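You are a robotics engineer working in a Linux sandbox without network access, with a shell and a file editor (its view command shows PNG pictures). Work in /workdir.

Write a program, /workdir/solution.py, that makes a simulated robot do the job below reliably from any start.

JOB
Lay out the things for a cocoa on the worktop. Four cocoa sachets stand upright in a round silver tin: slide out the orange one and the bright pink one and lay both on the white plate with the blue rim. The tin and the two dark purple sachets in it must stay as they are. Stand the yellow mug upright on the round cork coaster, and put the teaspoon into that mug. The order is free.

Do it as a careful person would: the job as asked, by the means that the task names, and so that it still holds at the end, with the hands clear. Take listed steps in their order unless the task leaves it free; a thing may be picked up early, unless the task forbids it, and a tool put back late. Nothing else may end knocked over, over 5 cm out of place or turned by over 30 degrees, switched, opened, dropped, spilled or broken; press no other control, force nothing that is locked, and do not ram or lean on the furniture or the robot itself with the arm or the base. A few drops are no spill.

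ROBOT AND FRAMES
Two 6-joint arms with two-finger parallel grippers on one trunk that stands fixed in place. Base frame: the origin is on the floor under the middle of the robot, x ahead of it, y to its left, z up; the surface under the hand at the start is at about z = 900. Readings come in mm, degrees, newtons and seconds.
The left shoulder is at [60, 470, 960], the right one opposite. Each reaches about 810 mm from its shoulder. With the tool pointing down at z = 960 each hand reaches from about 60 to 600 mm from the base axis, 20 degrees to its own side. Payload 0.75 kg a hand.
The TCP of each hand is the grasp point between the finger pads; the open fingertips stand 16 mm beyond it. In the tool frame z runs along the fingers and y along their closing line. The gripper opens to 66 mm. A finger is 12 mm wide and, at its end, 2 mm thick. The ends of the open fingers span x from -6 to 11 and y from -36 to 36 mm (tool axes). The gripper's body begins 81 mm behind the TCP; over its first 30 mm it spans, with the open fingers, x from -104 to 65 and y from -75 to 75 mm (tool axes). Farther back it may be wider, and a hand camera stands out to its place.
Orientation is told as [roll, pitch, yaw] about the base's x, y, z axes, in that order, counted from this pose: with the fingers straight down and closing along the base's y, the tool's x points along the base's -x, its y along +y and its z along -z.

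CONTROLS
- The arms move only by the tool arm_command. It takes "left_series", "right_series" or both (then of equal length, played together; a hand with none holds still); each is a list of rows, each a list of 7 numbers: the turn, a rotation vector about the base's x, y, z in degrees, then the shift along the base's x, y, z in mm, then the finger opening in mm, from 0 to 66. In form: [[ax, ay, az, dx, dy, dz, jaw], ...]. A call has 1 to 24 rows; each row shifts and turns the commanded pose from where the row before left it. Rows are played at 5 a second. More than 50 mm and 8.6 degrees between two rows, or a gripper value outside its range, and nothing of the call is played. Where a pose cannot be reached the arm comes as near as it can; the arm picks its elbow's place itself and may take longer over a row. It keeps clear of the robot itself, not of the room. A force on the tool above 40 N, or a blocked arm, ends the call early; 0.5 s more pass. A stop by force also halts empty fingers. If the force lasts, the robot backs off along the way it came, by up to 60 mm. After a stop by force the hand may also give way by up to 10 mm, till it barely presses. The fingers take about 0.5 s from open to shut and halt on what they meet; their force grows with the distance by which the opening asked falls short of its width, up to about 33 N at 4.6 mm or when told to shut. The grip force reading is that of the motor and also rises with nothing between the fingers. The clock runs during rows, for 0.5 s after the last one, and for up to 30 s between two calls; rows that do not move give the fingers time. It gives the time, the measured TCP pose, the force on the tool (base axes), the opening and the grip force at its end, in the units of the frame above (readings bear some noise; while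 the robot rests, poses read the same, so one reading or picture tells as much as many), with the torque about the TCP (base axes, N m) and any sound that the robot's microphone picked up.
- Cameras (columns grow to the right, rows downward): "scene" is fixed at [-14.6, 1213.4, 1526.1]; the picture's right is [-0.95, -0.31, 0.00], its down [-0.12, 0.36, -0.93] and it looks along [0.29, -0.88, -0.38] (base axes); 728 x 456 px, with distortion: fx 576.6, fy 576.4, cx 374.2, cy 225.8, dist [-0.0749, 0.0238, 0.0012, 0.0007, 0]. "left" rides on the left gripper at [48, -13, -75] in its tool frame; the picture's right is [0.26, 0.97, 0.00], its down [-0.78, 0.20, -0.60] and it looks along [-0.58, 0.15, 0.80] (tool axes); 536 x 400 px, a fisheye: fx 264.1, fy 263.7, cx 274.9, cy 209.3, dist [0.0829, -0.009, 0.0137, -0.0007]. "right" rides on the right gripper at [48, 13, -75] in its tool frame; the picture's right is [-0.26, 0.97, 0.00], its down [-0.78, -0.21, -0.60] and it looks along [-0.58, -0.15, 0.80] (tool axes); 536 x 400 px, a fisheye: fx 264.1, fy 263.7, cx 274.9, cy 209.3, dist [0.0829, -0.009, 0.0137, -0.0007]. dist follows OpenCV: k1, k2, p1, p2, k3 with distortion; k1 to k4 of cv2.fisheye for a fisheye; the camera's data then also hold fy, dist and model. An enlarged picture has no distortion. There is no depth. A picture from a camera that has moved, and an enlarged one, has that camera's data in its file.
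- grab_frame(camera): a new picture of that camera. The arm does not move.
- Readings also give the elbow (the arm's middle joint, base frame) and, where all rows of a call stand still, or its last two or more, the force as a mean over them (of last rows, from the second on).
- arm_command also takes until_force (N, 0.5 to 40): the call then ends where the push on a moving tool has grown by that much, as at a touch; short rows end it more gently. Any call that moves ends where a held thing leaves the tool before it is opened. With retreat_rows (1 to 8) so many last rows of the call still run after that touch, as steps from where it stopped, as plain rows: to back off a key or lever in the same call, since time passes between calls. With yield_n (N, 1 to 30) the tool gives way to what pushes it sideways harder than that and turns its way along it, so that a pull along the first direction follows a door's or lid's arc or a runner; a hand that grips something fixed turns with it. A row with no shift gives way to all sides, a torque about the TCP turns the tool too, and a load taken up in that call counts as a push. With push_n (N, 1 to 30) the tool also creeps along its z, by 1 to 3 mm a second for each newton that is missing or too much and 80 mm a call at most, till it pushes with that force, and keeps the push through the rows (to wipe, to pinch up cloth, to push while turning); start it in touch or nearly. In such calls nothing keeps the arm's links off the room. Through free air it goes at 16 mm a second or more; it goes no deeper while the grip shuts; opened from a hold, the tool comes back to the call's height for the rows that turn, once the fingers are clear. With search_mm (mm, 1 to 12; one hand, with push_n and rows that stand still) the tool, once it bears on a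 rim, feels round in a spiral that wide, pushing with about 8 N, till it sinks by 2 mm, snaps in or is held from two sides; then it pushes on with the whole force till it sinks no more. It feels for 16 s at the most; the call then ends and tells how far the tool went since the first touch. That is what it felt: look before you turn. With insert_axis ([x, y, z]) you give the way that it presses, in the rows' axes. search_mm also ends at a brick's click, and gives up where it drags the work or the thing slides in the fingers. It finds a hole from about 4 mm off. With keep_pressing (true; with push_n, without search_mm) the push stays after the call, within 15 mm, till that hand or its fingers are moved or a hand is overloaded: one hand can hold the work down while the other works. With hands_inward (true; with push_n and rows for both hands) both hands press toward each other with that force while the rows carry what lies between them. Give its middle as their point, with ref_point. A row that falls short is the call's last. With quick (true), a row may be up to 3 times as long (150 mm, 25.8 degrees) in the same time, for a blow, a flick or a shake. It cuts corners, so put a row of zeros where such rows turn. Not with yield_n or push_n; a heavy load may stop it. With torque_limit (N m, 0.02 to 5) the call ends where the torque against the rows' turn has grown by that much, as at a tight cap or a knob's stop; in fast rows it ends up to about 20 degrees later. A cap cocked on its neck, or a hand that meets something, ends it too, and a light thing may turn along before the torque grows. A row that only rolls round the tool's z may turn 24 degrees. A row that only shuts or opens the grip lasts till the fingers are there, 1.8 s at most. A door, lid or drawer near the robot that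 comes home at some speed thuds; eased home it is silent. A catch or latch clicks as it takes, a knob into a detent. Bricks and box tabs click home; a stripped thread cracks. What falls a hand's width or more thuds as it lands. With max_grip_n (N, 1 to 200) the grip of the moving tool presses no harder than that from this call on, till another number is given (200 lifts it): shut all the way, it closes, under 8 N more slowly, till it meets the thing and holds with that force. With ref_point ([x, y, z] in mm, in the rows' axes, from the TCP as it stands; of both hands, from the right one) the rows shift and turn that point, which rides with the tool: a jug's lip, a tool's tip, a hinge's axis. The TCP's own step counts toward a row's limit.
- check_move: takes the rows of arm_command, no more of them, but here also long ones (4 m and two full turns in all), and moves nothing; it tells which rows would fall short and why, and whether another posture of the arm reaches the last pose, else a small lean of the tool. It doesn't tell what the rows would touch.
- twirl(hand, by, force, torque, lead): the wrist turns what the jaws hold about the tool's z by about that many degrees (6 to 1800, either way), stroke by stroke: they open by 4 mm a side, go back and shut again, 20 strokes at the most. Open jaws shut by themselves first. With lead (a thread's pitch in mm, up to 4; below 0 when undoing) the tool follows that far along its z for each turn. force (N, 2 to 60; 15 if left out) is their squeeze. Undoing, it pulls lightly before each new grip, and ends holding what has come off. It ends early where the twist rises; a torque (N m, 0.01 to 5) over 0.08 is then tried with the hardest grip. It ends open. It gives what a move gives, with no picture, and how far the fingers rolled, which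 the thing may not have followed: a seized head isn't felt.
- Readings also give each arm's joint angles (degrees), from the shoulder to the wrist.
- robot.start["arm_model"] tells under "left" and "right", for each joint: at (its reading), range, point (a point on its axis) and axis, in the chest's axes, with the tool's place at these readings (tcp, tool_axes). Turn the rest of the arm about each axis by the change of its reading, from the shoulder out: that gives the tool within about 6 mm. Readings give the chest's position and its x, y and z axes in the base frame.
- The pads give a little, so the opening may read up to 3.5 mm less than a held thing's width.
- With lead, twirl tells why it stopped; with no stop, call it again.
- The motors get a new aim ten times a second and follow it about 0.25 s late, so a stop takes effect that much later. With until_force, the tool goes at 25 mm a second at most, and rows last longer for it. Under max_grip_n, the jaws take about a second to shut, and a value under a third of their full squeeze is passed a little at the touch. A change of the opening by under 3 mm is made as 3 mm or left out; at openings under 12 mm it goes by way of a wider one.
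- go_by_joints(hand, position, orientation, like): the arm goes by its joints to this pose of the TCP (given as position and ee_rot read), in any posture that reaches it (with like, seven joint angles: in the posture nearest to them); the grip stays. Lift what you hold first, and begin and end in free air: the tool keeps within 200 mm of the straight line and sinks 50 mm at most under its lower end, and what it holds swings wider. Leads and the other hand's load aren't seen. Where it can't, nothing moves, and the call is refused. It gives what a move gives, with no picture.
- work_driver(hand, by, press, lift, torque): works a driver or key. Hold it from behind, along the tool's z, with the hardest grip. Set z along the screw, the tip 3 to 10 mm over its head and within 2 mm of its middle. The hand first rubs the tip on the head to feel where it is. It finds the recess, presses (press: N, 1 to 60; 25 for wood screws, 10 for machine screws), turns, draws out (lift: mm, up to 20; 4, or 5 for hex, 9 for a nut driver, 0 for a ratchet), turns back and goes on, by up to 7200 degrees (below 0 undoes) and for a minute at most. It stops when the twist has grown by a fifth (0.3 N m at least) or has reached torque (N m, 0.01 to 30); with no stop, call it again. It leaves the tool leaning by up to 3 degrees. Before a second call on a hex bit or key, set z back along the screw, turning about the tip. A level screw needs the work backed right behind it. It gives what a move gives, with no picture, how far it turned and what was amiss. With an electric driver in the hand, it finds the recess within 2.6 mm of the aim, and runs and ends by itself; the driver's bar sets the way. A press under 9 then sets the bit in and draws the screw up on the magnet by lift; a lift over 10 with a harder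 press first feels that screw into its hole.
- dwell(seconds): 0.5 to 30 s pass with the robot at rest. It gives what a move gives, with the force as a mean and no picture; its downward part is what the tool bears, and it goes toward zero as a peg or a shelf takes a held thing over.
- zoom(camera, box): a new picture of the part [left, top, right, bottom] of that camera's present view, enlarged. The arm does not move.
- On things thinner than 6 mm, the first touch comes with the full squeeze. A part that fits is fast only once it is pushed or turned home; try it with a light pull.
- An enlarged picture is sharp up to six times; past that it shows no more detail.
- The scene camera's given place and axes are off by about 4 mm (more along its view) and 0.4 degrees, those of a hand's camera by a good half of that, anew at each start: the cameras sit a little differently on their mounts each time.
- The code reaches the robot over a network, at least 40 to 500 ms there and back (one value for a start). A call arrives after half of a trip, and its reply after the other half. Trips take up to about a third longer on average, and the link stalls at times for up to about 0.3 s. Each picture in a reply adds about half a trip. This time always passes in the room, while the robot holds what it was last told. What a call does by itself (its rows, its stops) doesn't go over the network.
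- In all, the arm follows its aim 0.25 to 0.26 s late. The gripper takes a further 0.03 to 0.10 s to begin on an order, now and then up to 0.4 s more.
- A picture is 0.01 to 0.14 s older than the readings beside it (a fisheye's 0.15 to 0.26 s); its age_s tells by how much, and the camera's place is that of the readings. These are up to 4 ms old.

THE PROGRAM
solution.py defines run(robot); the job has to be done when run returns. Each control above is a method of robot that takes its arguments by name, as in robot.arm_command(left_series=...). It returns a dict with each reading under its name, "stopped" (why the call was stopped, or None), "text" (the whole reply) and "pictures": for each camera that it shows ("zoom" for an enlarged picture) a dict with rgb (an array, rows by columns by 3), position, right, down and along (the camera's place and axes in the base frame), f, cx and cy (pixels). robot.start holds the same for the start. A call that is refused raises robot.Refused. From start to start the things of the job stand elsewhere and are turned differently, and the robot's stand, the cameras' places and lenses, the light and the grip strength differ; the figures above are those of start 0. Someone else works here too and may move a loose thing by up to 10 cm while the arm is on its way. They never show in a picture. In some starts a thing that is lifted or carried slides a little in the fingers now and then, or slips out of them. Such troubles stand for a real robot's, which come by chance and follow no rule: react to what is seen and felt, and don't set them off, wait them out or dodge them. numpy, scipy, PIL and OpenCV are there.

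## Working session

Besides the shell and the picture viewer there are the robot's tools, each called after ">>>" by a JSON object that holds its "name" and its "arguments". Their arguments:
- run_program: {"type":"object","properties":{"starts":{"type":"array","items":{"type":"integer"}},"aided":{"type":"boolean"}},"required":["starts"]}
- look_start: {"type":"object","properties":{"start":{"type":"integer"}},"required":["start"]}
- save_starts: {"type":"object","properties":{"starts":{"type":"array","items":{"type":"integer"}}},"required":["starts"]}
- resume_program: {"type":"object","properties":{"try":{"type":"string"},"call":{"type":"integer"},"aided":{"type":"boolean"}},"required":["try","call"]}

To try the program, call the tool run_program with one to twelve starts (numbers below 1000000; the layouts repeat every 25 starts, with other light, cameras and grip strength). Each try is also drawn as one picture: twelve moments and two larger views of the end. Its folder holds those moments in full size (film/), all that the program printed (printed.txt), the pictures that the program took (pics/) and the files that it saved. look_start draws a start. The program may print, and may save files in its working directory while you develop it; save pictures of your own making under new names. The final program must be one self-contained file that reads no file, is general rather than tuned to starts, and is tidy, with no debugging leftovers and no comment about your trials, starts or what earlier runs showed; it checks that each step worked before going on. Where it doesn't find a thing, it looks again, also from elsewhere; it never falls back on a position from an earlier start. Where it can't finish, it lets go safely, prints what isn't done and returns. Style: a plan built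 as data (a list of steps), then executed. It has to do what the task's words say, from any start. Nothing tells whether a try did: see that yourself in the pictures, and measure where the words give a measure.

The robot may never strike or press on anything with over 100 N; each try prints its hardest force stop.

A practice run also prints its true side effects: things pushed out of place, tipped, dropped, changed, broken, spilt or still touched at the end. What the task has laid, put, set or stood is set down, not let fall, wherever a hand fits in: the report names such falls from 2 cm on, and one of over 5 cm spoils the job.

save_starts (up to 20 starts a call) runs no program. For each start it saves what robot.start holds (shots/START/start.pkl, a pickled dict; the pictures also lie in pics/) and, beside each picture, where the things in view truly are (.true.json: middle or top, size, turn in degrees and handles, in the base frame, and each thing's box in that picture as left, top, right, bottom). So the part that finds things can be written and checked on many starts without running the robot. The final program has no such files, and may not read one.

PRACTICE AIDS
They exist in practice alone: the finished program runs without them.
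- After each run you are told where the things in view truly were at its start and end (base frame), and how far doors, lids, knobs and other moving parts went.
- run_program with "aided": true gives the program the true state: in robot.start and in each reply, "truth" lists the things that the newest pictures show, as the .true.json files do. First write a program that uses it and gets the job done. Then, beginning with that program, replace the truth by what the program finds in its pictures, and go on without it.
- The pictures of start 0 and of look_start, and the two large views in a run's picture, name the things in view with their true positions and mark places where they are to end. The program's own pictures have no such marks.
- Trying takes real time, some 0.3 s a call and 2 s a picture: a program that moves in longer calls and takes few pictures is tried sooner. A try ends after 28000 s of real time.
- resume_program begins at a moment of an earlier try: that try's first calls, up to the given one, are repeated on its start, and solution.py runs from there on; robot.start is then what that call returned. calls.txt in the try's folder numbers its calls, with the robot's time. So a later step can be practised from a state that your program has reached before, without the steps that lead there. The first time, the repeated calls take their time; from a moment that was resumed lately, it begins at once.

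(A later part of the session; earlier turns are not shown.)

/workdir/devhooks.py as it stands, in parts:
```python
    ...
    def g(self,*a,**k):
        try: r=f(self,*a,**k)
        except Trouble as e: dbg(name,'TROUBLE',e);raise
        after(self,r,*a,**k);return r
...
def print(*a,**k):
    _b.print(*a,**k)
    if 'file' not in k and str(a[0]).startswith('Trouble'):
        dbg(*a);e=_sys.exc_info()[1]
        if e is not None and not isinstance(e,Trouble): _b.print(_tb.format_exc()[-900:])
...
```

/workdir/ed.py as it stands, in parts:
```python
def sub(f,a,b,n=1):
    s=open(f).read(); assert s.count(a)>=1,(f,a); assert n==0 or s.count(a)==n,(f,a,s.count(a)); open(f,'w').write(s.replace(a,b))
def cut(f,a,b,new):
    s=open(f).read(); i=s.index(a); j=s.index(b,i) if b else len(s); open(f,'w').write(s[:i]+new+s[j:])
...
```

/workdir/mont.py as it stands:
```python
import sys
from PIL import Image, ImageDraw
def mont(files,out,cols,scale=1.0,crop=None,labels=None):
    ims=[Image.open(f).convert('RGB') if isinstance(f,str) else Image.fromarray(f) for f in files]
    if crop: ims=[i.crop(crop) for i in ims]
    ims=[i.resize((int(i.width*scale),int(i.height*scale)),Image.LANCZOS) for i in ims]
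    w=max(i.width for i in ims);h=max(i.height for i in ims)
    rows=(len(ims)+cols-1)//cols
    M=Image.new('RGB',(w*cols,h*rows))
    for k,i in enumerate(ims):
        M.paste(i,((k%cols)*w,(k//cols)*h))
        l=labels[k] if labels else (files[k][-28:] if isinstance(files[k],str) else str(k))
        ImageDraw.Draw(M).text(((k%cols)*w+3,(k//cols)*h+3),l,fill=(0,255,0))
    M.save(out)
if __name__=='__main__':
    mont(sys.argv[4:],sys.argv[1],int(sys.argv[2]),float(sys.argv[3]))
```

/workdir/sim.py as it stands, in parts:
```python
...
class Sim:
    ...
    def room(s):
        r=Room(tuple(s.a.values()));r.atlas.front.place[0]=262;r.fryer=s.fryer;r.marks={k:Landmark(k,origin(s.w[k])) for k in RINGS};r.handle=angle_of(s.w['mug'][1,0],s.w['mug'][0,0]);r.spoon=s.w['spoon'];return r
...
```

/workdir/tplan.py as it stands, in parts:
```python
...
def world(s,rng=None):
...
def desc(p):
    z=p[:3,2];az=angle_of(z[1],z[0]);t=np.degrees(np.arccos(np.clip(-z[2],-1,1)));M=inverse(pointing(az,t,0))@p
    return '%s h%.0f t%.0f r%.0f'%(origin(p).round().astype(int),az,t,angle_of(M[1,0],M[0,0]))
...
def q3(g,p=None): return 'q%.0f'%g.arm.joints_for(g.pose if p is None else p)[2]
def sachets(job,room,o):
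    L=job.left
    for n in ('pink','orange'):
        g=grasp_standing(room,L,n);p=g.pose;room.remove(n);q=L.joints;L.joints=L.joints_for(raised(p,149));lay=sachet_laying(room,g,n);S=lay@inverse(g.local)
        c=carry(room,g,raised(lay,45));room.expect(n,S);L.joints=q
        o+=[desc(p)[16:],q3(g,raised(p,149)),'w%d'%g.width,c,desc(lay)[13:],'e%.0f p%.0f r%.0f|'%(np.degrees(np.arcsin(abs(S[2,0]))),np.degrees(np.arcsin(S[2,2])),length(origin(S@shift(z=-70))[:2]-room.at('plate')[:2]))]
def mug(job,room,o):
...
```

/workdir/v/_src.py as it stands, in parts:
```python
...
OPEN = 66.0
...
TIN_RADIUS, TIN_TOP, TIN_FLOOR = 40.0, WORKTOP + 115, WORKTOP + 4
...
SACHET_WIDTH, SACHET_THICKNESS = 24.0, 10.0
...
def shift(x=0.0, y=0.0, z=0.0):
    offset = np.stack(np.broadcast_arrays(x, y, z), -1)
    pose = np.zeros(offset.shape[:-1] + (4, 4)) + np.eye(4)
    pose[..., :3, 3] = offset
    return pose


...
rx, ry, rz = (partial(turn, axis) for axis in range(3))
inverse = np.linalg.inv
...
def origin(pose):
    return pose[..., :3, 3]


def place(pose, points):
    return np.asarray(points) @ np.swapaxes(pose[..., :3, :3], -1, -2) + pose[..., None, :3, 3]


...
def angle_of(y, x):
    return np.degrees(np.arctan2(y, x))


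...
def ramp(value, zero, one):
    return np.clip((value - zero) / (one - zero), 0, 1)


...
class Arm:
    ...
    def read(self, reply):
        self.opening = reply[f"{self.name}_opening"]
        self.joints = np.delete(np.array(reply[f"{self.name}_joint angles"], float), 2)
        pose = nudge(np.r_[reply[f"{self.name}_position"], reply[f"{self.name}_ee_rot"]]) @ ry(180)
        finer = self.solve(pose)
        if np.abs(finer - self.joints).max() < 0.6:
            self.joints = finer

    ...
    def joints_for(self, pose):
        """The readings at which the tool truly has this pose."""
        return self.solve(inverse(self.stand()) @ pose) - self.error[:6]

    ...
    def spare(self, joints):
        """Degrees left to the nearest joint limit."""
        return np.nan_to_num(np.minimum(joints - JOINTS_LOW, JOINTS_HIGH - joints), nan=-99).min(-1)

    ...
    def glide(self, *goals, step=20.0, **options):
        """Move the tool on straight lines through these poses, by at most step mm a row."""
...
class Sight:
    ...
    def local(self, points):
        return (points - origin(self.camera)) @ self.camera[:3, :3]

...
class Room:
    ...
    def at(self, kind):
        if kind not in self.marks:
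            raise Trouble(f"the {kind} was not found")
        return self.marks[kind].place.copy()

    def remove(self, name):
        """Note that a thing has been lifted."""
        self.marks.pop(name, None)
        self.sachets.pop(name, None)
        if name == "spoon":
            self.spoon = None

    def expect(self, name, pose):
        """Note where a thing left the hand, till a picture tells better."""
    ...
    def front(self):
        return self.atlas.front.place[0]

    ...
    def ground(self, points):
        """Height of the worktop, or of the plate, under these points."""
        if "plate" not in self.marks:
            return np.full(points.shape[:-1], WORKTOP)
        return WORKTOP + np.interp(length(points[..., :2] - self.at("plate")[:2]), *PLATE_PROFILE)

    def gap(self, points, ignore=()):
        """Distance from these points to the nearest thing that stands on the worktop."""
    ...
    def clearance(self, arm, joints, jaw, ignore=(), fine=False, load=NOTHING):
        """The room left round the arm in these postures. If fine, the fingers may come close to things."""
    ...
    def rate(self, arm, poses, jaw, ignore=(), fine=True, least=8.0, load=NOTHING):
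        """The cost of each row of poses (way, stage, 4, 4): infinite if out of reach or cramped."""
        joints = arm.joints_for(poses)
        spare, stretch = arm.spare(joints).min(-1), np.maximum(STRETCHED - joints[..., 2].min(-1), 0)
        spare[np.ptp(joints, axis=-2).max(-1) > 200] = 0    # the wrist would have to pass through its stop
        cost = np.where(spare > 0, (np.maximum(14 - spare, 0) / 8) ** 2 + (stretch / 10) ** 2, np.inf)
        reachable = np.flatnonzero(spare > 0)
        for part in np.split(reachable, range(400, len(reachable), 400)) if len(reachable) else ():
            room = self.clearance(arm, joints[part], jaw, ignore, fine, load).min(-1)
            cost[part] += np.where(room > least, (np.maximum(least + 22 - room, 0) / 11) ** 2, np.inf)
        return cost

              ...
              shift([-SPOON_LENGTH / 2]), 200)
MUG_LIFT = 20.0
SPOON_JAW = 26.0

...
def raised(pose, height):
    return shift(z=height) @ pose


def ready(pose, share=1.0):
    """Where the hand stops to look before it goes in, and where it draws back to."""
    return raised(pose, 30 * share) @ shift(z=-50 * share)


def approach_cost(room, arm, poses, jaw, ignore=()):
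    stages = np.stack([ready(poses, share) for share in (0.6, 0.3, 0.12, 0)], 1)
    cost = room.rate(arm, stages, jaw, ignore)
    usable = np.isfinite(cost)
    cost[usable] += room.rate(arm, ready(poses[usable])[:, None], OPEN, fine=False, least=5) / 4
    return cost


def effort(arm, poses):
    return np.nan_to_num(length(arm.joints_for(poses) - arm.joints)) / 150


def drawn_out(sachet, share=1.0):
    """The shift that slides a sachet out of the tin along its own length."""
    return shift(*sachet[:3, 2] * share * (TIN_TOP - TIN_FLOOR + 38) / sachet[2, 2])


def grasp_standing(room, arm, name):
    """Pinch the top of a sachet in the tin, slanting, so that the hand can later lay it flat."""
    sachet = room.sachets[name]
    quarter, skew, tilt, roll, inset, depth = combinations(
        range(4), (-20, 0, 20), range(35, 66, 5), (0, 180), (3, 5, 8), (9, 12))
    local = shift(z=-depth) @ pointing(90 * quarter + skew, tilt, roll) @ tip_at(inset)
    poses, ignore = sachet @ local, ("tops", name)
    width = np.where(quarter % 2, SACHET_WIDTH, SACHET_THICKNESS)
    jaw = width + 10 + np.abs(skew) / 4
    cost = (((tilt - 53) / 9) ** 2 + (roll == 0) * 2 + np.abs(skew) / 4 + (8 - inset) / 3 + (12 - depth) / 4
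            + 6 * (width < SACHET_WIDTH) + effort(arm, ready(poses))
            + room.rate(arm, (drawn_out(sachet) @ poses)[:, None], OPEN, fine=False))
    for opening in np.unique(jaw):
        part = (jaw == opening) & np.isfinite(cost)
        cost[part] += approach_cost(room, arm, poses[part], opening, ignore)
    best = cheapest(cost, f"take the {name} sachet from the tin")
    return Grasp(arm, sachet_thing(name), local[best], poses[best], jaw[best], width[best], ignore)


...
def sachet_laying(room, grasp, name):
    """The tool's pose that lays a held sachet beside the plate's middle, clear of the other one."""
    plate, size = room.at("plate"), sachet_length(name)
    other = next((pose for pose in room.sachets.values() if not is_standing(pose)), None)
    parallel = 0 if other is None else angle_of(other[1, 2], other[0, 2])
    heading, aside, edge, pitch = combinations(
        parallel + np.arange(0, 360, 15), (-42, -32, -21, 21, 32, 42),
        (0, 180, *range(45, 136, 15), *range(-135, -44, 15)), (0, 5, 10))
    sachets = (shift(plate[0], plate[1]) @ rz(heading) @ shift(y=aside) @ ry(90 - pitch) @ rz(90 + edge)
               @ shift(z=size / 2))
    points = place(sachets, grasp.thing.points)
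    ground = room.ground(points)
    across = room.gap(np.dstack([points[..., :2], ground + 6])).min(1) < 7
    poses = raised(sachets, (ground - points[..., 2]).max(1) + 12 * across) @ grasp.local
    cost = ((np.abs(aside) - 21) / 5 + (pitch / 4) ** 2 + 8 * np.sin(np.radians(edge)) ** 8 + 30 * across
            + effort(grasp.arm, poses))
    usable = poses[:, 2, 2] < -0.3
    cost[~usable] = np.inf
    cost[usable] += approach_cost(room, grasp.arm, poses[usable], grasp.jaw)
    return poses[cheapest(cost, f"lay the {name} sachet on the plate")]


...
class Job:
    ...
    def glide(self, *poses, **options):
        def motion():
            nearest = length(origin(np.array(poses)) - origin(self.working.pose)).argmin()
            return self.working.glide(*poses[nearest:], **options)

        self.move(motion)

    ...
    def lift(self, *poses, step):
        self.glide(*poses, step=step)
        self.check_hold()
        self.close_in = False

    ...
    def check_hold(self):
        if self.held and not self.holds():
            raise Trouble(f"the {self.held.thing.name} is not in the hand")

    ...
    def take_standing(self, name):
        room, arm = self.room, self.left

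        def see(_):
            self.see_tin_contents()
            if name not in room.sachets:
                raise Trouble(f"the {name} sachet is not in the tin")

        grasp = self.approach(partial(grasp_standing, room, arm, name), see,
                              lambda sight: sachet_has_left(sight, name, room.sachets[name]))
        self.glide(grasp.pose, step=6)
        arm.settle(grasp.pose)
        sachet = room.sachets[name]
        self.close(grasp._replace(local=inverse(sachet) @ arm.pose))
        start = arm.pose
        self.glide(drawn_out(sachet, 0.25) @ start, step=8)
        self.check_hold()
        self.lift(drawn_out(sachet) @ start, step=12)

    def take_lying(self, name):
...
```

```bash
cd /workdir && cat src/b_sight.py
```

```text
# ---------------------------------------------------------------------------------------- pictures

def hue_near(hue, middle, width, fringe):
    return ramp(np.abs((hue - middle + 180) % 360 - 180), width + fringe, width)


CUES = {    # how much a pixel looks like something, from its hue, saturation and value
    "cork": lambda h, s, v: hue_near(h, 33, 8, 5) * ramp(s, 0.08, 0.36) * ramp(s, 0.85, 0.75) * ramp(v, 0.4, 0.55),
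    "blue": lambda h, s, v: hue_near(h, 205, 20, 15) * ramp(s, 0.05, 0.4) * ramp(v, 0.25, 0.4),
    "yellow": lambda h, s, v: hue_near(h, 53, 12, 6) * ramp(s, 0.14, 0.42) * ramp(v, 0.2, 0.35),
    "orange": lambda h, s, v: hue_near(h, 32, 14, 6) * ramp(s, 0.44, 0.64) * ramp(v, 0.35, 0.75),
    "pink": lambda h, s, v: hue_near(h, 319, 17, 7) * ramp(s, 0.1, 0.28) * ramp(v, 0.35, 0.75),
    "purple": lambda h, s, v: hue_near(h, 280, 14, 8) * ramp(s, 0.25, 0.5) * ramp(v, 0.22, 0.5),
    "not yellow": lambda h, s, v: 1 - CUES["yellow"](h, s, v),
    "contents": lambda h, s, v: np.maximum(ramp(v, 0.6, 0.25), hue_near(h, 330, 65, 5) * ramp(s, 0.25, 0.6)),
    "pale": lambda h, s, v: ramp(v * (1 - s), 0.3, 0.5),
    "dark": lambda h, s, v: ramp(v, 0.62, 0.45),
    "warmth": lambda h, s, v: hue_near(h, 45, 25, 20) * s * v,
    "light": lambda h, s, v: np.minimum(v, 1),
    "shade": lambda h, s, v: np.log(v * (1 - s / 2) + 0.15),
}


class Sight:
    """One picture of a hand's camera, with the worktop taken as white."""

    def __init__(self, arm, picture):
        self.arm, self.joints, self.opening, self.lens = arm, arm.joints, arm.opening, picture
        self.camera = arm.camera_at(self.joints)
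        rgb = cv2.GaussianBlur(picture["rgb"].astype(np.float32), (0, 0), 0.7)
        pixels = rgb[::4, ::4].reshape(-1, 3)
        peak = pixels.max(1)
        grey = (pixels.min(1) > 0.78 * peak) & (peak > 0.55 * np.percentile(peak, 95)) & (peak < 252)
        self.rgb = rgb / (np.median(pixels[grey], 0) if grey.sum() > 50 else np.float32(200))
        self.hsv = cv2.split(cv2.cvtColor(self.rgb, cv2.COLOR_RGB2HSV))
        self.cues, self.seen = {"open": self.unhidden()}, {}

    def unhidden(self):
        """1 where the picture shows the room, 0 on the fingers and at the border."""
        fingers = sum(self.silhouette(self.camera @ inverse(self.arm.mount), points)
                      for points in finger_points(self.opening)).clip(0, 1)
        dark = np.uint8(self.hsv[2] < 0.5)
        hidden = cv2.dilate(cv2.dilate(fingers, np.ones((21, 21))) & dark, np.ones((7, 7)))
        return np.pad(np.float32(1 - hidden[3:-3, 3:-3]), 3)

    def silhouette(self, pose, points):
        """1 where the picture shows the convex body that these points span."""
        outline = cv2.convexHull(self.pixels(self.local(place(pose, points))).astype(np.int32))
        return cv2.fillConvexPoly(np.zeros(self.rgb.shape[:2], np.uint8), outline, 1)

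    def pixels(self, local):
        lens = self.lens
        off_axis = np.hypot(local[..., 0], local[..., 1]) + 1e-9
        angle = np.minimum(np.arctan2(off_axis, local[..., 2]), 1.6)
        k1, k2, k3, k4 = lens["dist"]
        square = angle * angle
        scale = angle * (1 + square * (k1 + square * (k2 + square * (k3 + square * k4)))) / off_axis
        return np.float32(local[..., :2] * scale[..., None] * (lens["f"], lens["fy"]) + (lens["cx"], lens["cy"]))

    def local(self, points):
        return (points - origin(self.camera)) @ self.camera[:3, :3]

    def cue(self, name):
        if name not in self.cues:
            self.cues[name] = np.float32(CUES[name](*self.hsv))
        return self.cues[name]

    def sample(self, points, *names):
        """The named cues where the picture shows these points of the room."""
        pixels = self.pixels(self.local(points)).reshape(-1, points.shape[-2], 2)
        return [np.concatenate([cv2.remap(self.cue(name), part, None, cv2.INTER_LINEAR)
                                for part in np.split(pixels, range(30000, len(pixels), 30000))]
                               ).reshape(points.shape[:-1]) for name in names]


# The three edges of a fingertip that its camera sees: a point, their direction, and outward from it.
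FINGER_EDGES = (((-1.7, 0, 16.2), (-9, 2.5, -25), (-1, -0.5, 0)),
                ((0.3, 0, 16.2), (5.5, 0, 0), (0, -1, 0)),
                ((7.7, 2.9, 16.2), (5.2, 10.2, -25), (1, 0, 1)))


def find_mount(arm, sights):
    """Shift the camera on its mount till the fingertips are where the pictures show them."""
    def score(steps, blur):
        total, eye = 0, origin(arm.mount) + steps[:, None]
        for sight in sights:
            for side in ([1, -1, 1], [1, 1, 1]):
                for start, run, outward in np.multiply(FINGER_EDGES, side):
                    rays = start + [0, side[1] * sight.opening / 2, 0] + np.linspace(0.1, 1, 8)[:, None] * run - eye
                    normal = unit(np.cross(run, rays))
                    normal *= blur * np.sign(normal @ outward)[..., None]
                    outer, inner = (cv2.remap(sight.cue("light"), sight.pixels(points @ arm.mount[:3, :3]), None,
                                              cv2.INTER_LINEAR) for points in (rays + normal, rays - normal))
                    total = total + (outer - inner).sum(1)
        return total

    for blur, spread in ((1.5, 2.5), (0.35, 0.9)):
        arm.mount[:3, 3] += climb(partial(score, blur=blur), [spread] * 3, rounds=8)


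# A ring: its cue, whether that lies inside (+1) or outside (-1) of it, its radius and height, the widest
# angle from above at which it can be measured, and a second cue that has to show inside it: its name,
# from what share of the radius on, and how strongly.
Ring = namedtuple("Ring", "cue side radius height slant proof")
RINGS = {
    "mug": Ring("yellow", -1, 32.4, 87, 48, ("not yellow", 0.5, 0.4)),
    "coaster": Ring("cork", 1, 49.5, 3, 55, ("not yellow", 0.9, 0.4)),
    "plate": Ring("blue", -1, 84.3, 15, 55, ("pale", 0.3, 0.2)),
    "tin": Ring("contents", 1, 38.8, 115, 50, ("purple", 0.3, 0.08)),
}


def steepest_drop(profiles):
    """Along each row: where the values fall fastest, and by how much they fall there."""
    slope = -ndimage.gaussian_filter1d(profiles, 2, axis=1, order=1, mode="nearest")
    row, last = np.arange(len(profiles)), profiles.shape[1] - 1
    at = np.clip(slope.argmax(1), 1, last - 1)
    before, peak, after = (slope[row, at + k] for k in (-1, 0, 1))
    finer = np.clip(0.5 * (before - after) / np.minimum(before - 2 * peak + after, -1e-9), -1, 1)
    drop = profiles[row, np.maximum(at - 6, 0)] - profiles[row, np.minimum(at + 6, last)]
    return at + finer, np.where((at > 2) & (at < last - 2), drop, 0)


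def ring_guesses(sight, ring, height):
    """The likeliest middles of a ring, by a Hough transform of the picture laid flat at its height."""
    plane = lattice(np.arange(170, 640, 2.5), np.arange(-480, 640, 2.5), [height])[:, :, 0]
    cue, visible = sight.sample(plane, ring.cue, "open")
    cue = cv2.dilate(cue, np.ones((3, 3))) * visible
    reach = int(ring.radius / 2.5) + 8
    inward = ring.side * (ring.radius - 2.5 * np.hypot(*np.mgrid[-reach:reach + 1, -reach:reach + 1]))
    on, off = (np.exp(-0.5 * ((inward - middle) / 2.5) ** 2) for middle in (3, -9))
    votes = cv2.filter2D(cue, -1, on / on.sum() - off / off.sum(), borderType=cv2.BORDER_CONSTANT)
    votes[unit(origin(sight.camera) - plane)[..., 2] < np.cos(np.radians(ring.slant))] = 0
    for _ in range(3):
        if votes.max() < 0.2:
            return
        middle = plane.reshape(-1, 3)[votes.argmax()]
        votes[length(plane - middle) < 25] = 0
        yield middle


def trace_ring(sight, ring, middle):
    """The middle of the ring near this one, and the points on its edge that agree with a slight ellipse."""
    spokes = circle(96)
    x, y = spokes[:, 0], spokes[:, 1]
    basis, stiffness = np.c_[np.ones(96), x, y, x * x - y * y, 2 * x * y], np.diag([0.01, 0.01, 0.01, 0.5, 0.5])
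    radius = np.full(96, ring.radius)
    for width in (8, 4):
        offsets = np.linspace(-width, width, 41) * ring.side
        cue, visible = sight.sample(middle + (radius[:, None] + offsets)[..., None] * spokes[:, None], ring.cue, "open")
        at, drop = steepest_drop(cue)
        found, good = radius + np.interp(at, np.arange(41), offsets), (drop > 0.35) & (visible.min(1) > 0.5)
        weight = good * 1.0
        for _ in range(8):
            shape = np.linalg.solve(basis.T * weight @ basis + stiffness, basis.T * weight @ (found - ring.radius))
            radius = ring.radius + basis @ shape
            weight = good / (1 + ((found - radius) / 0.7) ** 2)
    good &= (np.abs(found - radius) < 1.2) & (np.abs(shape[[0, 3, 4]]).max() < 0.13 * ring.radius)
    return middle + [shape[1], shape[2], 0], (middle + found[:, None] * spokes)[good]


def find_ring(sight, ring):
    """The middle of a ring and points on it, or None."""
    best, height = None, WORKTOP + ring.height
    if origin(sight.camera)[2] < height + 45:
        return None
    cue, core, least = ring.proof
    for guess in ring_guesses(sight, ring, height):
        middle, points = trace_ring(sight, ring, guess)
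        inner = middle + (points - middle)[:, None] * np.linspace(core, 0.95, 8)[:, None]
        if len(points) > (36 if best is None else len(best[1])) and sight.sample(inner, cue)[0].mean() > least:
            best = middle, points
    return best


def ring_has_left(sight, ring, middle, tolerance):
    """Whether the picture shows enough of a ring's place to tell that the ring is not there."""
    steps = tolerance * np.arange(-6, 7)
    middles = middle + lattice(steps, steps, [0]).reshape(-1, 1, 1, 3)
    radii = ring.radius + ring.side * np.linspace(-tolerance, tolerance, 11)
    cue, visible = sight.sample(middles + circle(48)[:, None] * radii[:, None], ring.cue, "open")
    shown = visible.min(-1) > 0.5
    edge = ramp((np.maximum.accumulate(cue, -1) - cue).max(-1), 0.08, 0.3)
    share, here = (edge * shown).sum(1) / np.maximum(shown.sum(1), 10), len(middles) // 2
    return shown[here].sum() >= 10 and share[here] < max(0.35, 0.75 * share.max())


def find_front_edge(sight):
    """Points on the worktop's front edge: a thin brown line with the pale top behind it."""
    plane = lattice(np.arange(200, 330), np.arange(-330, 620, 10), [WORKTOP])[:, :, 0].swapaxes(0, 1)
    sight.cues["blueness"] = ramp(sight.rgb[..., 2], 0.35, 0.85)
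    sight.cues["brownness"] = sight.rgb[..., 0] - sight.rgb[..., 2]
    pale, brown, visible = sight.sample(plane, "blueness", "brownness", "open")
    slope = ndimage.gaussian_filter1d(pale, 1.5, axis=1, order=1)
    peaks = ((slope == ndimage.maximum_filter1d(slope, 3)) & (slope > 0.08)
             & (ndimage.maximum_filter1d(brown, 6, origin=1) > 0.12)
             & (ndimage.minimum_filter1d(visible, 11, mode="constant") > 0.5)
             & (unit(origin(sight.camera) - plane)[..., 2] > 0.5))
    before, peak, after = (np.roll(slope, k, 1)[peaks] for k in (1, 0, -1))
    points = plane[peaks]
    points[:, 0] += 0.5 * (before - after) / np.minimum(before - 2 * peak + after, -1e-9)
    if len(points) < 12:
        return None
    skew, anchor = combinations(np.arange(-0.12, 0.12, 0.005), np.arange(len(points)))
    offset = points - points[anchor.astype(int), None]
    on_line = np.abs(offset[..., 0] - skew[:, None] * offset[..., 1]) < 1.2
    points = points[on_line[on_line.sum(1).argmax()]]
    return points if len(points) >= 12 else None


# --------------------------------------------------------------------------------------- landmarks

Landmark = namedtuple("Landmark", "kind place")     # place: [x, y, z], kept up to date in place
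Tracing = namedtuple("Tracing", "sight landmark rays")


class Atlas:
    """Adjusts the landmarks' places and the arms' errors together, so that all pictures agree."""

    def __init__(self, arms):
        self.arms, self.tracings = arms, []
        self.front = Landmark("front", np.array([260.0, 0.0, WORKTOP]))     # its x, and its skew in mm a metre
        self.landmarks = [self.front]

    def trace(self, sight, landmark, points):
        picks = np.unique(np.linspace(0, len(points) - 1, 20).astype(int))
        self.tracings.append(Tracing(sight, landmark, unit(sight.local(points[picks]))))

    def take_in(self, sight, edge, rings):
        """Add the front edge and the rings of one picture. Gives the landmarks that they belong to."""
        seen = {kind: Landmark(kind, middle) for kind, (middle, _) in rings.items()}
        for kind, (_, points) in rings.items():
            self.trace(sight, seen[kind], points)
        if edge is not None:
            self.trace(sight, self.front, edge)
        known = list(self.landmarks)
        self.landmarks += seen.values()
        doubt = self.adjust()
        for kind, new in list(seen.items()):
            twins = [(self.mismatch(doubt, old, new), number) for number, old in enumerate(known)
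                     if old.kind == kind and old.place[2] == new.place[2]]
            if twins and min(twins)[0] < 3.5:
                seen[kind] = old = known[min(twins)[1]]
                self.tracings = [t._replace(landmark=old) if t.landmark is new else t for t in self.tracings]
        self.landmarks = known + [mark for mark in seen.values() if all(mark is not old for old in known)]
        self.adjust()
        return seen

    def number(self, landmark):
        return next(number for number, other in enumerate(self.landmarks) if other is landmark)

    def mismatch(self, doubt, one, other):
        """By how many standard deviations two landmarks differ in place."""
        picker = np.kron(np.eye(len(self.landmarks))[[self.number(one)]]
                         - np.eye(len(self.landmarks))[[self.number(other)]], np.eye(2))
        offset = (one.place - other.place)[:2]
        return np.sqrt(offset @ np.linalg.solve(picker @ doubt @ picker.T + 1.2 ** 2 * np.eye(2), offset))

    def adjust(self):
        """Least squares over all tracings. Gives the covariance of the landmarks' places."""
        count = 2 * len(self.landmarks)
        if not self.tracings:
            return np.eye(count)
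        owner = np.repeat(np.arange(len(self.tracings)), [len(t.rays) for t in self.tracings])
        rays = np.concatenate([t.rays for t in self.tracings])
        joints = np.array([t.sight.joints for t in self.tracings])
        by_first = np.array([t.sight.arm is self.arms[0] for t in self.tracings])[:, None, None]
        mark = np.array([self.number(t.landmark) for t in self.tracings])[owner]
        radius = np.array([RINGS[m.kind].radius if m.kind in RINGS else 0 for m in self.landmarks])[mark]
        height = np.array([m.place[2] for m in self.landmarks])[mark]
        places = np.concatenate([m.place[:2] for m in self.landmarks])
        prior = np.r_[260, 0, places[2:], np.zeros(30)]
        spread = np.r_[40, 4, np.full(count - 2, 200), Arm.ERROR_SPREAD, Arm.ERROR_SPREAD]

        def misfit(values):
            self.arms[0].error, self.arms[1].error = np.split(values[count:].copy(), 2)
            camera = np.where(by_first, *(arm.camera_at(joints) for arm in self.arms))[owner]
            ray = np.einsum("nij,nj->ni", camera[:, :3, :3], rays)
            reach = (height - camera[:, 2, 3]) / ray[:, 2]
            hit = camera[:, :2, 3] + reach[:, None] * ray[:, :2]
            offset = hit - values[:count].reshape(-1, 2)[mark]
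            normal = np.where((mark == 0)[:, None], [1, 0], unit(offset))
            miss = np.where(mark == 0, offset[:, 0] - values[1] * hit[:, 1] / 1000, length(offset) - radius)
            pixels = 264 * miss / reach * ray[:, 2] / np.hypot((ray[:, :2] * normal).sum(1), ray[:, 2])
            softened = pixels / (1 + np.abs(pixels) / 1.5) ** 0.5
            return np.r_[softened / 0.8, (values - prior) / spread]

        fit = optimize.least_squares(misfit, np.r_[places, self.arms[0].error, self.arms[1].error],
                                     x_scale=np.minimum(spread, 5), ftol=1e-4, max_nfev=15)
        self.arms[0].error, self.arms[1].error = np.split(fit.x[count:], 2)
        for landmark, values in zip(self.landmarks, fit.x[:count].reshape(-1, 2)):
            landmark.place[:2] = values
        return inverse(fit.jac.T @ fit.jac)[:count, :count]
```

```bash
cd /workdir && cp -r src src_009 && cat ed.py && python3 - <<'EOF'
from ed import *
cut(E,'def drawn_out(','def grasp_standing(','''def ways_out(sachet):
    """Ways of a sachet out of the tin along its own length, turning about that by various amounts."""
    share = np.linspace(0.25, 1, 4)
    return (sachet @ shift(z=share * (TIN_TOP - TIN_FLOOR + 38) / sachet[2, 2])
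            @ rz(np.outer(SACHET_TWISTS, ramp(share, 0.25, 1))))


def drawing_cost(room, arm, sachet, local):
    """The cost of each of these ways (way, grasp) with each of these grasps."""
    return np.array([(twist / 35) ** 2 + room.rate(arm, way[1::2] @ local[:, None], SACHET_WIDTH)
                     for twist, way in zip(SACHET_TWISTS, ways_out(sachet))])


''')
sub(E,'''            + 6 * (width < SACHET_WIDTH) + effort(arm, ready(poses))
            + room.rate(arm, (drawn_out(sachet) @ poses)[:, None], OPEN, fine=False))
    for opening in np.unique(jaw):
        part = (jaw == opening) & np.isfinite(cost)
        cost[part] += approach_cost(room, arm, poses[part], opening, ignore)
''','''            + 8 * (width < SACHET_WIDTH) + effort(arm, ready(poses)))
    for opening in np.unique(jaw):
        cost[jaw == opening] += approach_cost(room, arm, poses[jaw == opening], opening, ignore)
    usable = np.isfinite(cost)
    cost[usable] += drawing_cost(room, arm, sachet, local[usable]).min(0)
''')
sub(E,'range(4), (-20, 0, 20), range(35, 66, 5)','range(4), range(-20, 21, 10), range(35, 66, 5)')
sub(E,'MUG_LIFT = 20.0\n','SACHET_TWISTS = (0, -25, 25, -50, 50)\nMUG_LIFT = 20.0\n')
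sub(F,'''        start = arm.pose
        self.glide(drawn_out(sachet, 0.25) @ start, step=8)
        self.check_hold()
        self.lift(drawn_out(sachet) @ start, step=12)
''','''        way = ways_out(sachet)[drawing_cost(room, arm, sachet, grasp.local[None]).argmin()] @ self.held.local
        self.glide(way[0], step=8)
        self.check_hold()
        self.lift(*way[1:], step=12)
''')
EOF
cat dv.py | head -40
python3 - <<'EOF'
import re
s=open('/workdir/tplan.py').read()
s=s.replace("g=grasp_standing(room,L,n);p=g.pose;room.remove(n);q=L.joints;L.joints=L.joints_for(raised(p,149));","g=grasp_standing(room,L,n);p=g.pose;S0=room.sachets[n];room.remove(n);k=drawing_cost(room,L,S0,g.local[None]).argmin();top=ways_out(S0)[k,-1]@g.local;o+=['tw%d'%SACHET_TWISTS[k],q3(g),q3(g,ready(p))];q=L.joints;L.joints=L.joints_for(top);")
s=s.replace("q3(g,raised(p,149))","q3(g,top)")
open('/workdir/tplan.py','w').write(s)
EOF
python3 tplan.py s 0 1 3 5 14 23 11
```

```text
def sub(f,a,b,n=1):
    s=open(f).read(); assert s.count(a)>=1,(f,a); assert n==0 or s.count(a)==n,(f,a,s.count(a)); open(f,'w').write(s.replace(a,b))
def cut(f,a,b,new):
    s=open(f).read(); i=s.index(a); j=s.index(b,i) if b else len(s); open(f,'w').write(s[:i]+new+s[j:])
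A,B,C,D,E,F,Z=['/workdir/src/'+n+'.py' for n in 'a_core b_sight c_find d_room e_plan f_job z_run'.split()]
"offline helpers"
import glob,pickle,json,time,sys,os
import numpy as np
np.set_printoptions(precision=1,suppress=True,linewidth=200)
from mont import mont
SRC=''.join(open(f).read() for f in sorted(glob.glob('/workdir/src/[a-y]_*.py')))
exec(compile(SRC,'/workdir/v/_src.py','exec'));open('/workdir/v/_src.py','w').write(SRC)
class Stub:
    class Refused(Exception): pass
    def __init__(s,start): s.start=start
def start_of(s): return pickle.load(open(f'/workdir/shots/{s%25}/start.pkl','rb'))
def layout(s):
    th={}
    for c in ['scene','left','right']:
        for t in json.load(open(f'/workdir/shots/{s%25}/pics/000_{c}.true.json'))['things']:
            if t['centre'] not in [u['centre'] for u in th.get(t['name'],[])]: th.setdefault(t['name'],[]).append(t)
    return th
def mugmid(t): return np.array(t['centre'][:2])-19*np.array([np.cos(np.radians(t['yaw'])),np.sin(np.radians(t['yaw']))])
def ringtruth(th):
    T={}
    for k,n in dict(coaster='cork coaster',plate='side plate',tin='sachet tin',mug='mug').items():
        if n in th: T[k]=mugmid(th[n][0]) if k=='mug' else np.array(th[n][0]['centre'][:2])
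    return T
def dots(sight,P,im=None,col=(0,255,0),r=1,k=1):
    im=cv2.resize(sight.lens['rgb'],None,fx=k,fy=k,interpolation=cv2.INTER_CUBIC) if im is None else im
    for u in sight.pixels(sight.local(np.asarray(P).reshape(-1,3))): cv2.circle(im,(int(round((u[0]+.5)*k-.5)),int(round((u[1]+.5)*k-.5))),r,col,-1)
    return im
def load(run,upto=None,mugz=None):
    "rebuild the job's state from a log; returns job and [(call, sight, truth)]"
    log=pickle.load(open(f'/workdir/runs/{run}/log.pkl','rb'));r=Stub(log[0][2]);job=Job(r);out=[]
    H={k:WORKTOP+g.height for k,g in RINGS.items()}
    for n,a in ((a.name,a) for a in job.room.arms):
        S=Sight(a,r.start['pictures'][n]);find_mount(a,[S]);S.camera=a.camera_at(S.joints);job.room.take_in(S)
    for i,(name,kw,rep) in enumerate(log[1:upto],1):
        if 'refused' in rep: continue
        if name=='grab_frame':
            if kw['camera']=='scene': continue
            a=getattr(job,kw["camera"]);S=Sight(a,rep['pictures'][a.name]);job.room.take_in(S);out.append((i,S,rep.get('truth')))
            mine=[s for s in job.room.sights if s.arm is a]
            if len(mine)==4: find_mount(a,mine)
0 tw0 q96 q97  h-67 t55 r180 q70 w24 [x345-411 z1174 c6]  h75 t35 r0 e0 p0 r21| tw-25 q61 q55  h3 t55 r180 q54 w24 [x325-399 z1230 c6]  h-76 t35 r36 e0 p5 r21| 3s
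1 tw0 q104 q104  h-67 t55 r180 q79 w24 [x351-411 z1174 c6]  h75 t35 r0 e0 p0 r21| tw-25 q58 q45  h23 t60 r180 q60 w24 [x333-399 z1171 c6]  h-105 t25 r0 e0 p5 r21| 3s
3 tw0 q104 q104  h-67 t55 r180 q79 w24 [x359-411 z1174 c6]  h60 t35 r0 e0 p0 r21| tw-25 q58 q45  h23 t60 r180 q60 w24 [x348-412 z1171 c6]  h60 t30 r0 e0 p0 r21| 3s
5 tw0 q104 q104  h-67 t55 r180 q79 w24 [x334-411 z1174 c6]  h75 t35 r0 e0 p0 r21| tw-25 q58 q45  h23 t60 r180 q60 w24 [x314-400 z1171 c6]  h-105 t30 r0 e0 p0 r21| 3s
14 tw0 q111 q110  h-67 t55 r180 q86 w24 [x365-411 z1173 c6]  h75 t35 r0 e0 p0 r21| tw-25 q74 q64  h23 t55 r180 q70 w24 [x300-414 z1170 c6]  h20 t60 r-81 e59 p10 r21| 3s
23 tw0 q111 q110  h-67 t55 r180 q86 w24 [x368-411 z1173 c6]  h60 t35 r0 e0 p0 r21| tw-25 q74 q64  h23 t55 r180 q70 w24 [x314-421 z1171 c6]  h60 t35 r0 e0 p0 r21| 3s
11 tw0 q96 q97  h-67 t55 r180 q70 w24 [x339-411 z1174 c6]  h75 t35 r0 e0 p0 r21| tw-25 q61 q55  h3 t55 r180 q54 w24 [x365-399 z1170 c6]  h-76 t35 r36 e0 p5 r21| 3s
```

```bash
cd /workdir && python3 - <<'EOF'
from ed import *
sub(E,'OPEN, fine=False, least=5) / 4','OPEN, fine=False, least=5) / 3')
sub(E,'np.abs(skew) / 4 + (8 - inset)','(skew / 14) ** 2 + (8 - inset)')
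sub(D,'(stretch / 10) ** 2','(stretch / 7) ** 2')
EOF
python3 tplan.py s; python3 - <<'EOF'
import sys;sys.path.insert(0,'/workdir')
from tplan import *
for s in range(25):
    try: job,room=world(s);print(s,room.at('plate')[:2],room.at('tin')[:2],end=' | ')
    except Exception as e: print(s,e,end=' | ')
EOF
```

```text
0 tw0 q96 q97  h-67 t55 r180 q70 w24 [x345-411 z1174 c6]  h75 t35 r0 e0 p0 r21| tw-25 q61 q55  h3 t55 r180 q54 w24 [x325-399 z1230 c6]  h-76 t35 r36 e0 p5 r21| 3s
1 tw0 q104 q104  h-67 t55 r180 q79 w24 [x351-411 z1174 c6]  h75 t35 r0 e0 p0 r21| tw-25 q68 q59  h13 t55 r180 q63 w24 [x319-399 z1230 c6]  h-89 t31 r19 e0 p5 r21| 3s
2 tw0 q104 q104  h-67 t55 r180 q79 w24 [x277-411 z1174 c6]  h90 t35 r0 e0 p0 r21| tw-25 q68 q59  h13 t55 r180 q63 w24 [x319-399 z1171 c6]  h-91 t36 r17 e0 p-0 r32| 3s
3 tw0 q104 q104  h-67 t55 r180 q79 w24 [x359-411 z1174 c6]  h60 t35 r0 e0 p0 r21| tw-25 q68 q59  h13 t55 r180 q63 w24 [x348-409 z1170 c6]  h74 t36 r17 e0 p-0 r21| 3s
4 tw0 q104 q104  h-67 t55 r180 q79 w24 [x339-411 z1174 c6]  h75 t35 r0 e0 p0 r21| tw-25 q68 q59  h13 t55 r180 q63 w24 [x332-399 z1170 c6]  h-91 t36 r17 e0 p-0 r32| 3s
5 tw0 q104 q104  h-67 t55 r180 q79 w24 [x334-411 z1174 c6]  h75 t35 r0 e0 p0 r21| tw-25 q68 q59  h13 t55 r180 q63 w24 [x325-399 z1170 c6]  h-91 t36 r17 e0 p-0 r32| 3s
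6 tw0 q104 q104  h-67 t55 r180 q79 w24 [x321-411 z1174 c6]  h90 t35 r0 e0 p0 r21| tw-25 q68 q59  h13 t55 r180 q63 w24 [x319-399 z1230 c6]  h-91 t36 r17 e0 p-0 r32| 3s
7 tw0 q104 q104  h-67 t55 r180 q79 w24 [x327-411 z1174 c6]  h90 t35 r0 e0 p0 r21| tw-25 q68 q59  h13 t55 r180 q63 w24 [x319-399 z1230 c6]  h-91 t36 r17 e0 p-0 r32| 3s
8 tw0 q104 q104  h-67 t55 r180 q79 w24 [x370-411 z1174 c6]  h60 t35 r0 e0 p0 r21| tw-25 q68 q59  h13 t55 r180 q63 w24 [x319-412 z1171 c6]  h18 t44 r-55 e45 p5 r21| 3s
9 tw0 q104 q104  h-67 t55 r180 q79 w24 [x325-411 z1174 c6]  h90 t35 r0 e0 p0 r21| tw-25 q68 q59  h13 t55 r180 q63 w24 [x319-399 z1230 c6]  h-91 t36 r17 e0 p-0 r32| 3s
10 tw0 q104 q104  h-67 t55 r180 q79 w24 [x348-411 z1174 c6]  h75 t35 r0 e0 p0 r21| tw-25 q68 q59  h13 t55 r180 q63 w24 [x319-399 z1230 c6]  h-89 t31 r19 e0 p5 r21| 3s
11 tw0 q96 q97  h-67 t55 r180 q70 w24 [x339-411 z1174 c6]  h75 t35 r0 e0 p0 r21| tw-25 q61 q55  h3 t55 r180 q54 w24 [x365-399 z1170 c6]  h-76 t35 r36 e0 p5 r21| 3s
12 tw0 q104 q104  h-67 t55 r180 q79 w24 [x368-411 z1174 c6]  h60 t35 r0 e0 p0 r21| tw-25 q68 q59  h13 t55 r180 q63 w24 [x319-405 z1171 c6]  h18 t44 r-55 e45 p5 r21| 3s
13 tw0 q96 q97  h-67 t55 r180 q70 w24 [x344-411 z1174 c6]  h75 t35 r0 e0 p0 r21| tw-25 q61 q55  h3 t55 r180 q54 w24 [x325-399 z1230 c6]  h-76 t35 r36 e0 p5 r21| 3s
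14 tw0 q111 q110  h-67 t55 r180 q86 w24 [x365-411 z1173 c6]  h75 t35 r0 e0 p0 r21| tw0 q84 q76  h13 t55 r180 q54 w24 [x353-414 z1171 c6]  h-89 t31 r19 e0 p5 r21| 3s
15 tw0 q104 q104  h-67 t55 r180 q79 w24 [x323-411 z1174 c6]  h90 t35 r0 e0 p0 r21| tw-25 q68 q59  h13 t55 r180 q63 w24 [x319-399 z1230 c6]  h-91 t36 r17 e0 p-0 r32| 3s
16 tw0 q104 q104  h-67 t55 r180 q79 w24 [x349-411 z1174 c6]  h75 t35 r0 e0 p0 r21| tw-25 q68 q59  h13 t55 r180 q63 w24 [x342-400 z1170 c6]  h-91 t36 r17 e0 p-0 r32| 3s
17 tw0 q104 q104  h-67 t55 r180 q79 w24 [x345-411 z1174 c6]  h75 t35 r0 e0 p0 r21| tw-25 q68 q59  h13 t55 r180 q63 w24 [x338-399 z1170 c6]  h-91 t36 r17 e0 p-0 r32| 3s
18 tw0 q104 q104  h-67 t55 r180 q79 w24 [x324-411 z1174 c6]  h75 t35 r0 e0 p0 r21| tw-25 q68 q59  h13 t55 r180 q63 w24 [x316-399 z1170 c6]  h-106 t36 r17 e0 p-0 r32| 3s
19 tw0 q104 q104  h-67 t55 r180 q79 w24 [x319-411 z1174 c6]  h90 t35 r0 e0 p0 r21| tw-25 q68 q59  h13 t55 r180 q63 w24 [x319-399 z1230 c6]  h-91 t36 r17 e0 p-0 r32| 3s
20 tw0 q104 q104  h-67 t55 r180 q79 w24 [x346-411 z1174 c6]  h75 t35 r0 e0 p0 r21| tw-25 q68 q59  h13 t55 r180 q63 w24 [x339-399 z1170 c6]  h-91 t36 r17 e0 p-0 r32| 3s
21 tw0 q104 q104  h-67 t55 r180 q79 w24 [x347-411 z1174 c6]  h75 t35 r0 e0 p0 r21| tw-25 q68 q59  h13 t55 r180 q63 w24 [x327-403 z1170 c6]  h-89 t31 r19 e0 p5 r21| 3s
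22 tw0 q104 q104  h-67 t55 r180 q79 w24 [x357-411 z1174 c6]  h75 t35 r0 e0 p0 r21| tw-25 q68 q59  h13 t55 r180 q63 w24 [x350-409 z1170 c6]  h-91 t36 r17 e0 p-0 r32| 3s
23 tw0 q111 q110  h-67 t55 r180 q86 w24 [x368-411 z1173 c6]  h60 t35 r0 e0 p0 r21| tw0 q84 q76  h13 t55 r180 q54 w24 [x314-421 z1171 c6]  h18 t44 r-55 e45 p5 r21| 3s
24 tw0 q104 q104  h-67 t55 r180 q79 w24 [x327-411 z1174 c6]  h75 t35 r0 e0 p0 r21| tw-25 q68 q59  h13 t55 r180 q63 w24 [x322-399 z1170 c6]  h-91 t36 r17 e0 p-0 r32| 3s
0 [365. 324.] [420.   0.] | 1 [371. 346.] [420.  50.] | 2 [351. 391.] [420.  50.] | 3 [381. 347.] [420.  50.] | 4 [359. 335.] [420.  50.] | 5 [354. 394.] [420.  50.] | 6 [342. 341.] [420.  50.] | 7 [348. 362.] [420.  50.] | 8 [394. 353.] [420.  50.] | 9 [346. 369.] [420.  50.] | 10 [368. 344.] [420.  50.] | 11 [359. 259.] [420.   0.] | 12 [387. 389.] [420.  50.] | 13 [364. 283.] [420.   0.] | 14 [394. 352.] [420. 100.] | 15 [344. 314.] [420.  50.] | 16 [369. 313.] [420.  50.] | 17 [365. 305.] [420.  50.] | 18 [344. 290.] [420.  50.] | 19 [340. 360.] [420.  50.] | 20 [366. 297.] [420.  50.] | 21 [367. 419.] [420.  50.] | 22 [378. 305.] [420.  50.] | 23 [403. 356.] [420. 100.] | 24 [347. 262.] [420.  50.] | 
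```

```bash
cd /workdir && cat > t31.py <<'EOF'
from tplan import *
for s in (8,12,23):
    job,room=world(s);o=[];L=job.left
    g=grasp_standing(room,L,'pink');room.remove('pink');L.joints=L.joints_for(raised(g.pose,149));lay=sachet_laying(room,g,'pink');room.expect('pink',lay@inverse(g.local));L.joints=L.home
    g=grasp_standing(room,L,'orange');room.remove('orange');L.joints=L.joints_for(raised(g.pose,149))
    plate=room.at('plate');size=135;other=room.sachets['pink'];par=angle_of(other[1,2],other[0,2]);print(s,'pink',origin(other@shift(z=-70))-plate,par)
    for h in (0,180):
      for aside in (-32,-21,21,32):
        for edge in (0,180):
          for pitch in (0,10):
            S=shift(plate[0],plate[1])@rz(par+h)@shift(y=aside)@ry(90-pitch)@rz(90+edge)@shift(z=size/2);P=place(S,g.thing.points);gr=room.ground(P)
            if room.gap(np.c_[P[:,:2],gr+6]).min()<7: continue
            p=raised(S,(gr-P[:,2]).max())@g.local
            if p[2,2]>-.3: continue
            st=np.array([ready(p,k) for k in (1,.6,.3,0)]);q=L.joints_for(st)
            print('  ',h,aside,edge,pitch,desc(p),'spare',L.spare(q),'room',room.clearance(L,q,g.jaw,(),True),'c %.1f'%approach_cost(room,L,p[None],g.jaw)[0])
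EOF
python3 t31.py
```

```text
8 pink [-18.4  10.1   5.8] -120.00000000000001
   0 21 180 0 [382 287 930] h74 t36 r17 spare [25.  30.4 34.3 38.2] room [38.7 24.  17.3  9.7] c 4.4
   0 21 180 10 [383 289 952] h79 t27 r22 spare [24.4 30.2 34.4 38.5] room [48.6 18.5  5.7 -0.9] c inf
   0 32 180 0 [392 281 932] h74 t36 r17 spare [24.2 29.5 33.4 37.3] room [34.1 12.7  2.9 -6.9] c inf
   0 32 180 10 [393 284 954] h79 t27 r22 spare [23.4 29.2 33.4 37.5] room [ 34.9 -16.7 -22.1 -27.4] c inf
   180 -32 180 0 [452 393 932] h-106 t36 r17 spare [28.5 31.9 30.7 29.4] room [-28.4 -22.4 -19.9 -17.5] c inf
   180 -32 180 10 [450 390 954] h-101 t27 r22 spare [31.3 36.8 36.2 35.1] room [-7.2 -5.4 -4.1 -2.8] c inf
   180 -21 180 0 [442 398 930] h-106 t36 r17 spare [28.9 30.6 29.4 28.1] room [-23.8 -12.8 -10.4  -7.9] c inf
   180 -21 180 10 [441 396 952] h-101 t27 r22 spare [31.8 36.  35.  33.9] room [2.3 4.1 5.4 6.8] c inf
12 pink [-18.4  10.1   5.8] -120.00000000000001
   0 21 180 0 [375 323 930] h74 t36 r17 spare [28.5 33.8 37.8 41.8] room [15.3  3.8  1.4 -1.1] c inf
   0 21 180 10 [376 325 952] h79 t27 r22 spare [27.5 33.2 37.4 41.7] room [34.9 13.9 -6.6 -7.1] c inf
   0 32 180 0 [385 317 932] h74 t36 r17 spare [27.7 33.1 37.  40.9] room [ 17.4  -2.5  -8.2 -10.6] c inf
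   0 32 180 10 [386 320 954] h79 t27 r22 spare [26.7 32.4 36.6 40.8] room [ 35.7   9.4  -6.6 -12.6] c inf
   180 -32 180 0 [445 429 932] h-106 t36 r17 spare [26.  28.  26.7 25.5] room [-31.8 -28.6 -26.1 -20.1] c inf
   180 -32 180 10 [443 426 954] h-101 t27 r22 spare [29.3 32.5 31.6 30.6] room [-18.2  -9.3  -2.    4.2] c inf
   180 -21 180 0 [435 434 930] h-106 t36 r17 spare [26.4 26.6 25.4 24.2] room [-22.3 -19.  -16.6 -14.1] c inf
   180 -21 180 10 [434 432 952] h-101 t27 r22 spare [29.8 31.3 30.3 29.3] room [-8.7 -4.7  2.6  9.8] c inf
23 pink [-18.4  10.1   5.8] -120.00000000000001
   0 21 180 0 [391 290 930] h74 t36 r17 spare [25.3 30.6 34.6 38.4] room [21.4 21.7 21.3 -0.2] c inf
   0 21 180 10 [392 292 952] h79 t27 r22 spare [24.6 30.3 34.5 38.6] room [53.7 45.2 29.5  7.1] c inf
   180 -21 180 0 [451 401 930] h-106 t36 r17 spare [28.1 30.9 29.6 28.4] room [-25.1 -21.8 -19.4 -14.9] c inf
   180 -21 180 10 [450 399 952] h-101 t27 r22 spare [31.1 36.  35.  33.9] room [-6.7 -4.9 -3.6 -2.2] c inf
```

```bash
cd /workdir && python3 - <<'EOF'
from ed import *
sub(E,'''            + effort(grasp.arm, poses))
    usable = poses[:, 2, 2] < -0.3''','''            + (other is None) * 4 * (points[..., 0].mean(1) < plate[0]) + effort(grasp.arm, poses))
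    usable = poses[:, 2, 2] < -0.3''')
sub(E,'''lays a held sachet beside the plate's middle, clear of the other one."""''','''lays a held sachet beside the plate's middle: the first behind it, the other in front."""''')
EOF
python3 tplan.py s | cut -d' ' -f1,13-19,28-
```

```text
0 c6]  h60 t35 r0 e0 p0 q54 w24 [x325-399 z1230 c6]  h-91 t35 r36 e0 p5 r21| 3s
1 c6]  h60 t35 r0 e0 p0 q63 w24 [x319-399 z1230 c6]  h-106 t36 r17 e0 p-0 r21| 3s
2 c6]  h60 t35 r0 e0 p0 q63 w24 [x319-399 z1230 c6]  h-106 t36 r17 e0 p-0 r21| 3s
3 c6]  h45 t35 r0 e0 p0 q63 w24 [x319-399 z1230 c6]  h-106 t36 r17 e0 p-0 r32| 3s
4 c6]  h60 t35 r0 e0 p0 q63 w24 [x341-399 z1170 c6]  h-106 t36 r17 e0 p-0 r21| 3s
5 c6]  h60 t35 r0 e0 p0 q63 w24 [x319-399 z1230 c6]  h-106 t36 r17 e0 p-0 r21| 3s
6 c6]  h60 t35 r0 e0 p0 q63 w24 [x324-399 z1170 c6]  h-106 t36 r17 e0 p-0 r21| 3s
7 c6]  h60 t35 r0 e0 p0 q63 w24 [x330-399 z1170 c6]  h-106 t36 r17 e0 p-0 r21| 3s
8 c6]  h45 t35 r0 e0 p0 q63 w24 [x324-399 z1170 c6]  h44 t36 r17 e0 p-0 r32| 3s
9 c6]  h60 t35 r0 e0 p0 q63 w24 [x328-399 z1170 c6]  h-106 t36 r17 e0 p-0 r21| 3s
10 c6]  h60 t35 r0 e0 p0 q63 w24 [x319-399 z1230 c6]  h-106 t36 r17 e0 p-0 r21| 3s
11 c6]  h75 t35 r0 e0 p0 q54 w24 [x339-399 z1170 c6]  h-76 t35 r36 e0 p5 r21| 2s
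12 c6]  h45 t35 r0 e0 p0 q63 w24 [x299-399 z1170 c6]  h-106 t36 r17 e0 p-0 r32| 3s
13 c6]  h60 t35 r0 e0 p0 q54 w24 [x346-399 z1170 c6]  h-91 t35 r36 e0 p5 r21| 2s
14 c6]  h45 t35 r0 e0 p0 q54 w24 [x307-399 z1171 c6]  h-106 t36 r17 e0 p-0 r32| 3s
15 c6]  h75 t35 r0 e0 p0 q63 w24 [x324-399 z1170 c6]  h-91 t36 r17 e0 p-0 r21| 3s
16 c6]  h75 t35 r0 e0 p0 q63 w24 [x348-399 z1170 c6]  h-91 t36 r17 e0 p-0 r21| 3s
17 c6]  h75 t35 r0 e0 p0 q63 w24 [x344-399 z1170 c6]  h-91 t36 r17 e0 p-0 r21| 3s
18 c6]  h60 t35 r0 e0 p0 q63 w24 [x326-399 z1170 c6]  h-106 t36 r17 e0 p-0 r21| 3s
19 c6]  h60 t35 r0 e0 p0 q63 w24 [x322-399 z1170 c6]  h-106 t36 r17 e0 p-0 r21| 3s
20 c6]  h75 t35 r0 e0 p0 q63 w24 [x344-399 z1170 c6]  h-91 t36 r17 e0 p-0 r21| 3s
21 c6]  h60 t35 r0 e0 p0 q63 w24 [x319-399 z1171 c6]  h-106 t36 r17 e0 p-0 r21| 3s
22 c6]  h60 t35 r0 e0 p0 q63 w24 [x319-399 z1171 c6]  h-106 t36 r17 e0 p-0 r21| 3s
23 c6]  h45 t35 r0 e0 p0 q54 w24 [x316-399 z1171 c6]  h-106 t36 r17 e0 p-0 r32| 3s
24 c6]  h60 t35 r0 e0 p0 q63 w24 [x328-399 z1170 c6]  h-106 t36 r17 e0 p-0 r21| 3s
```

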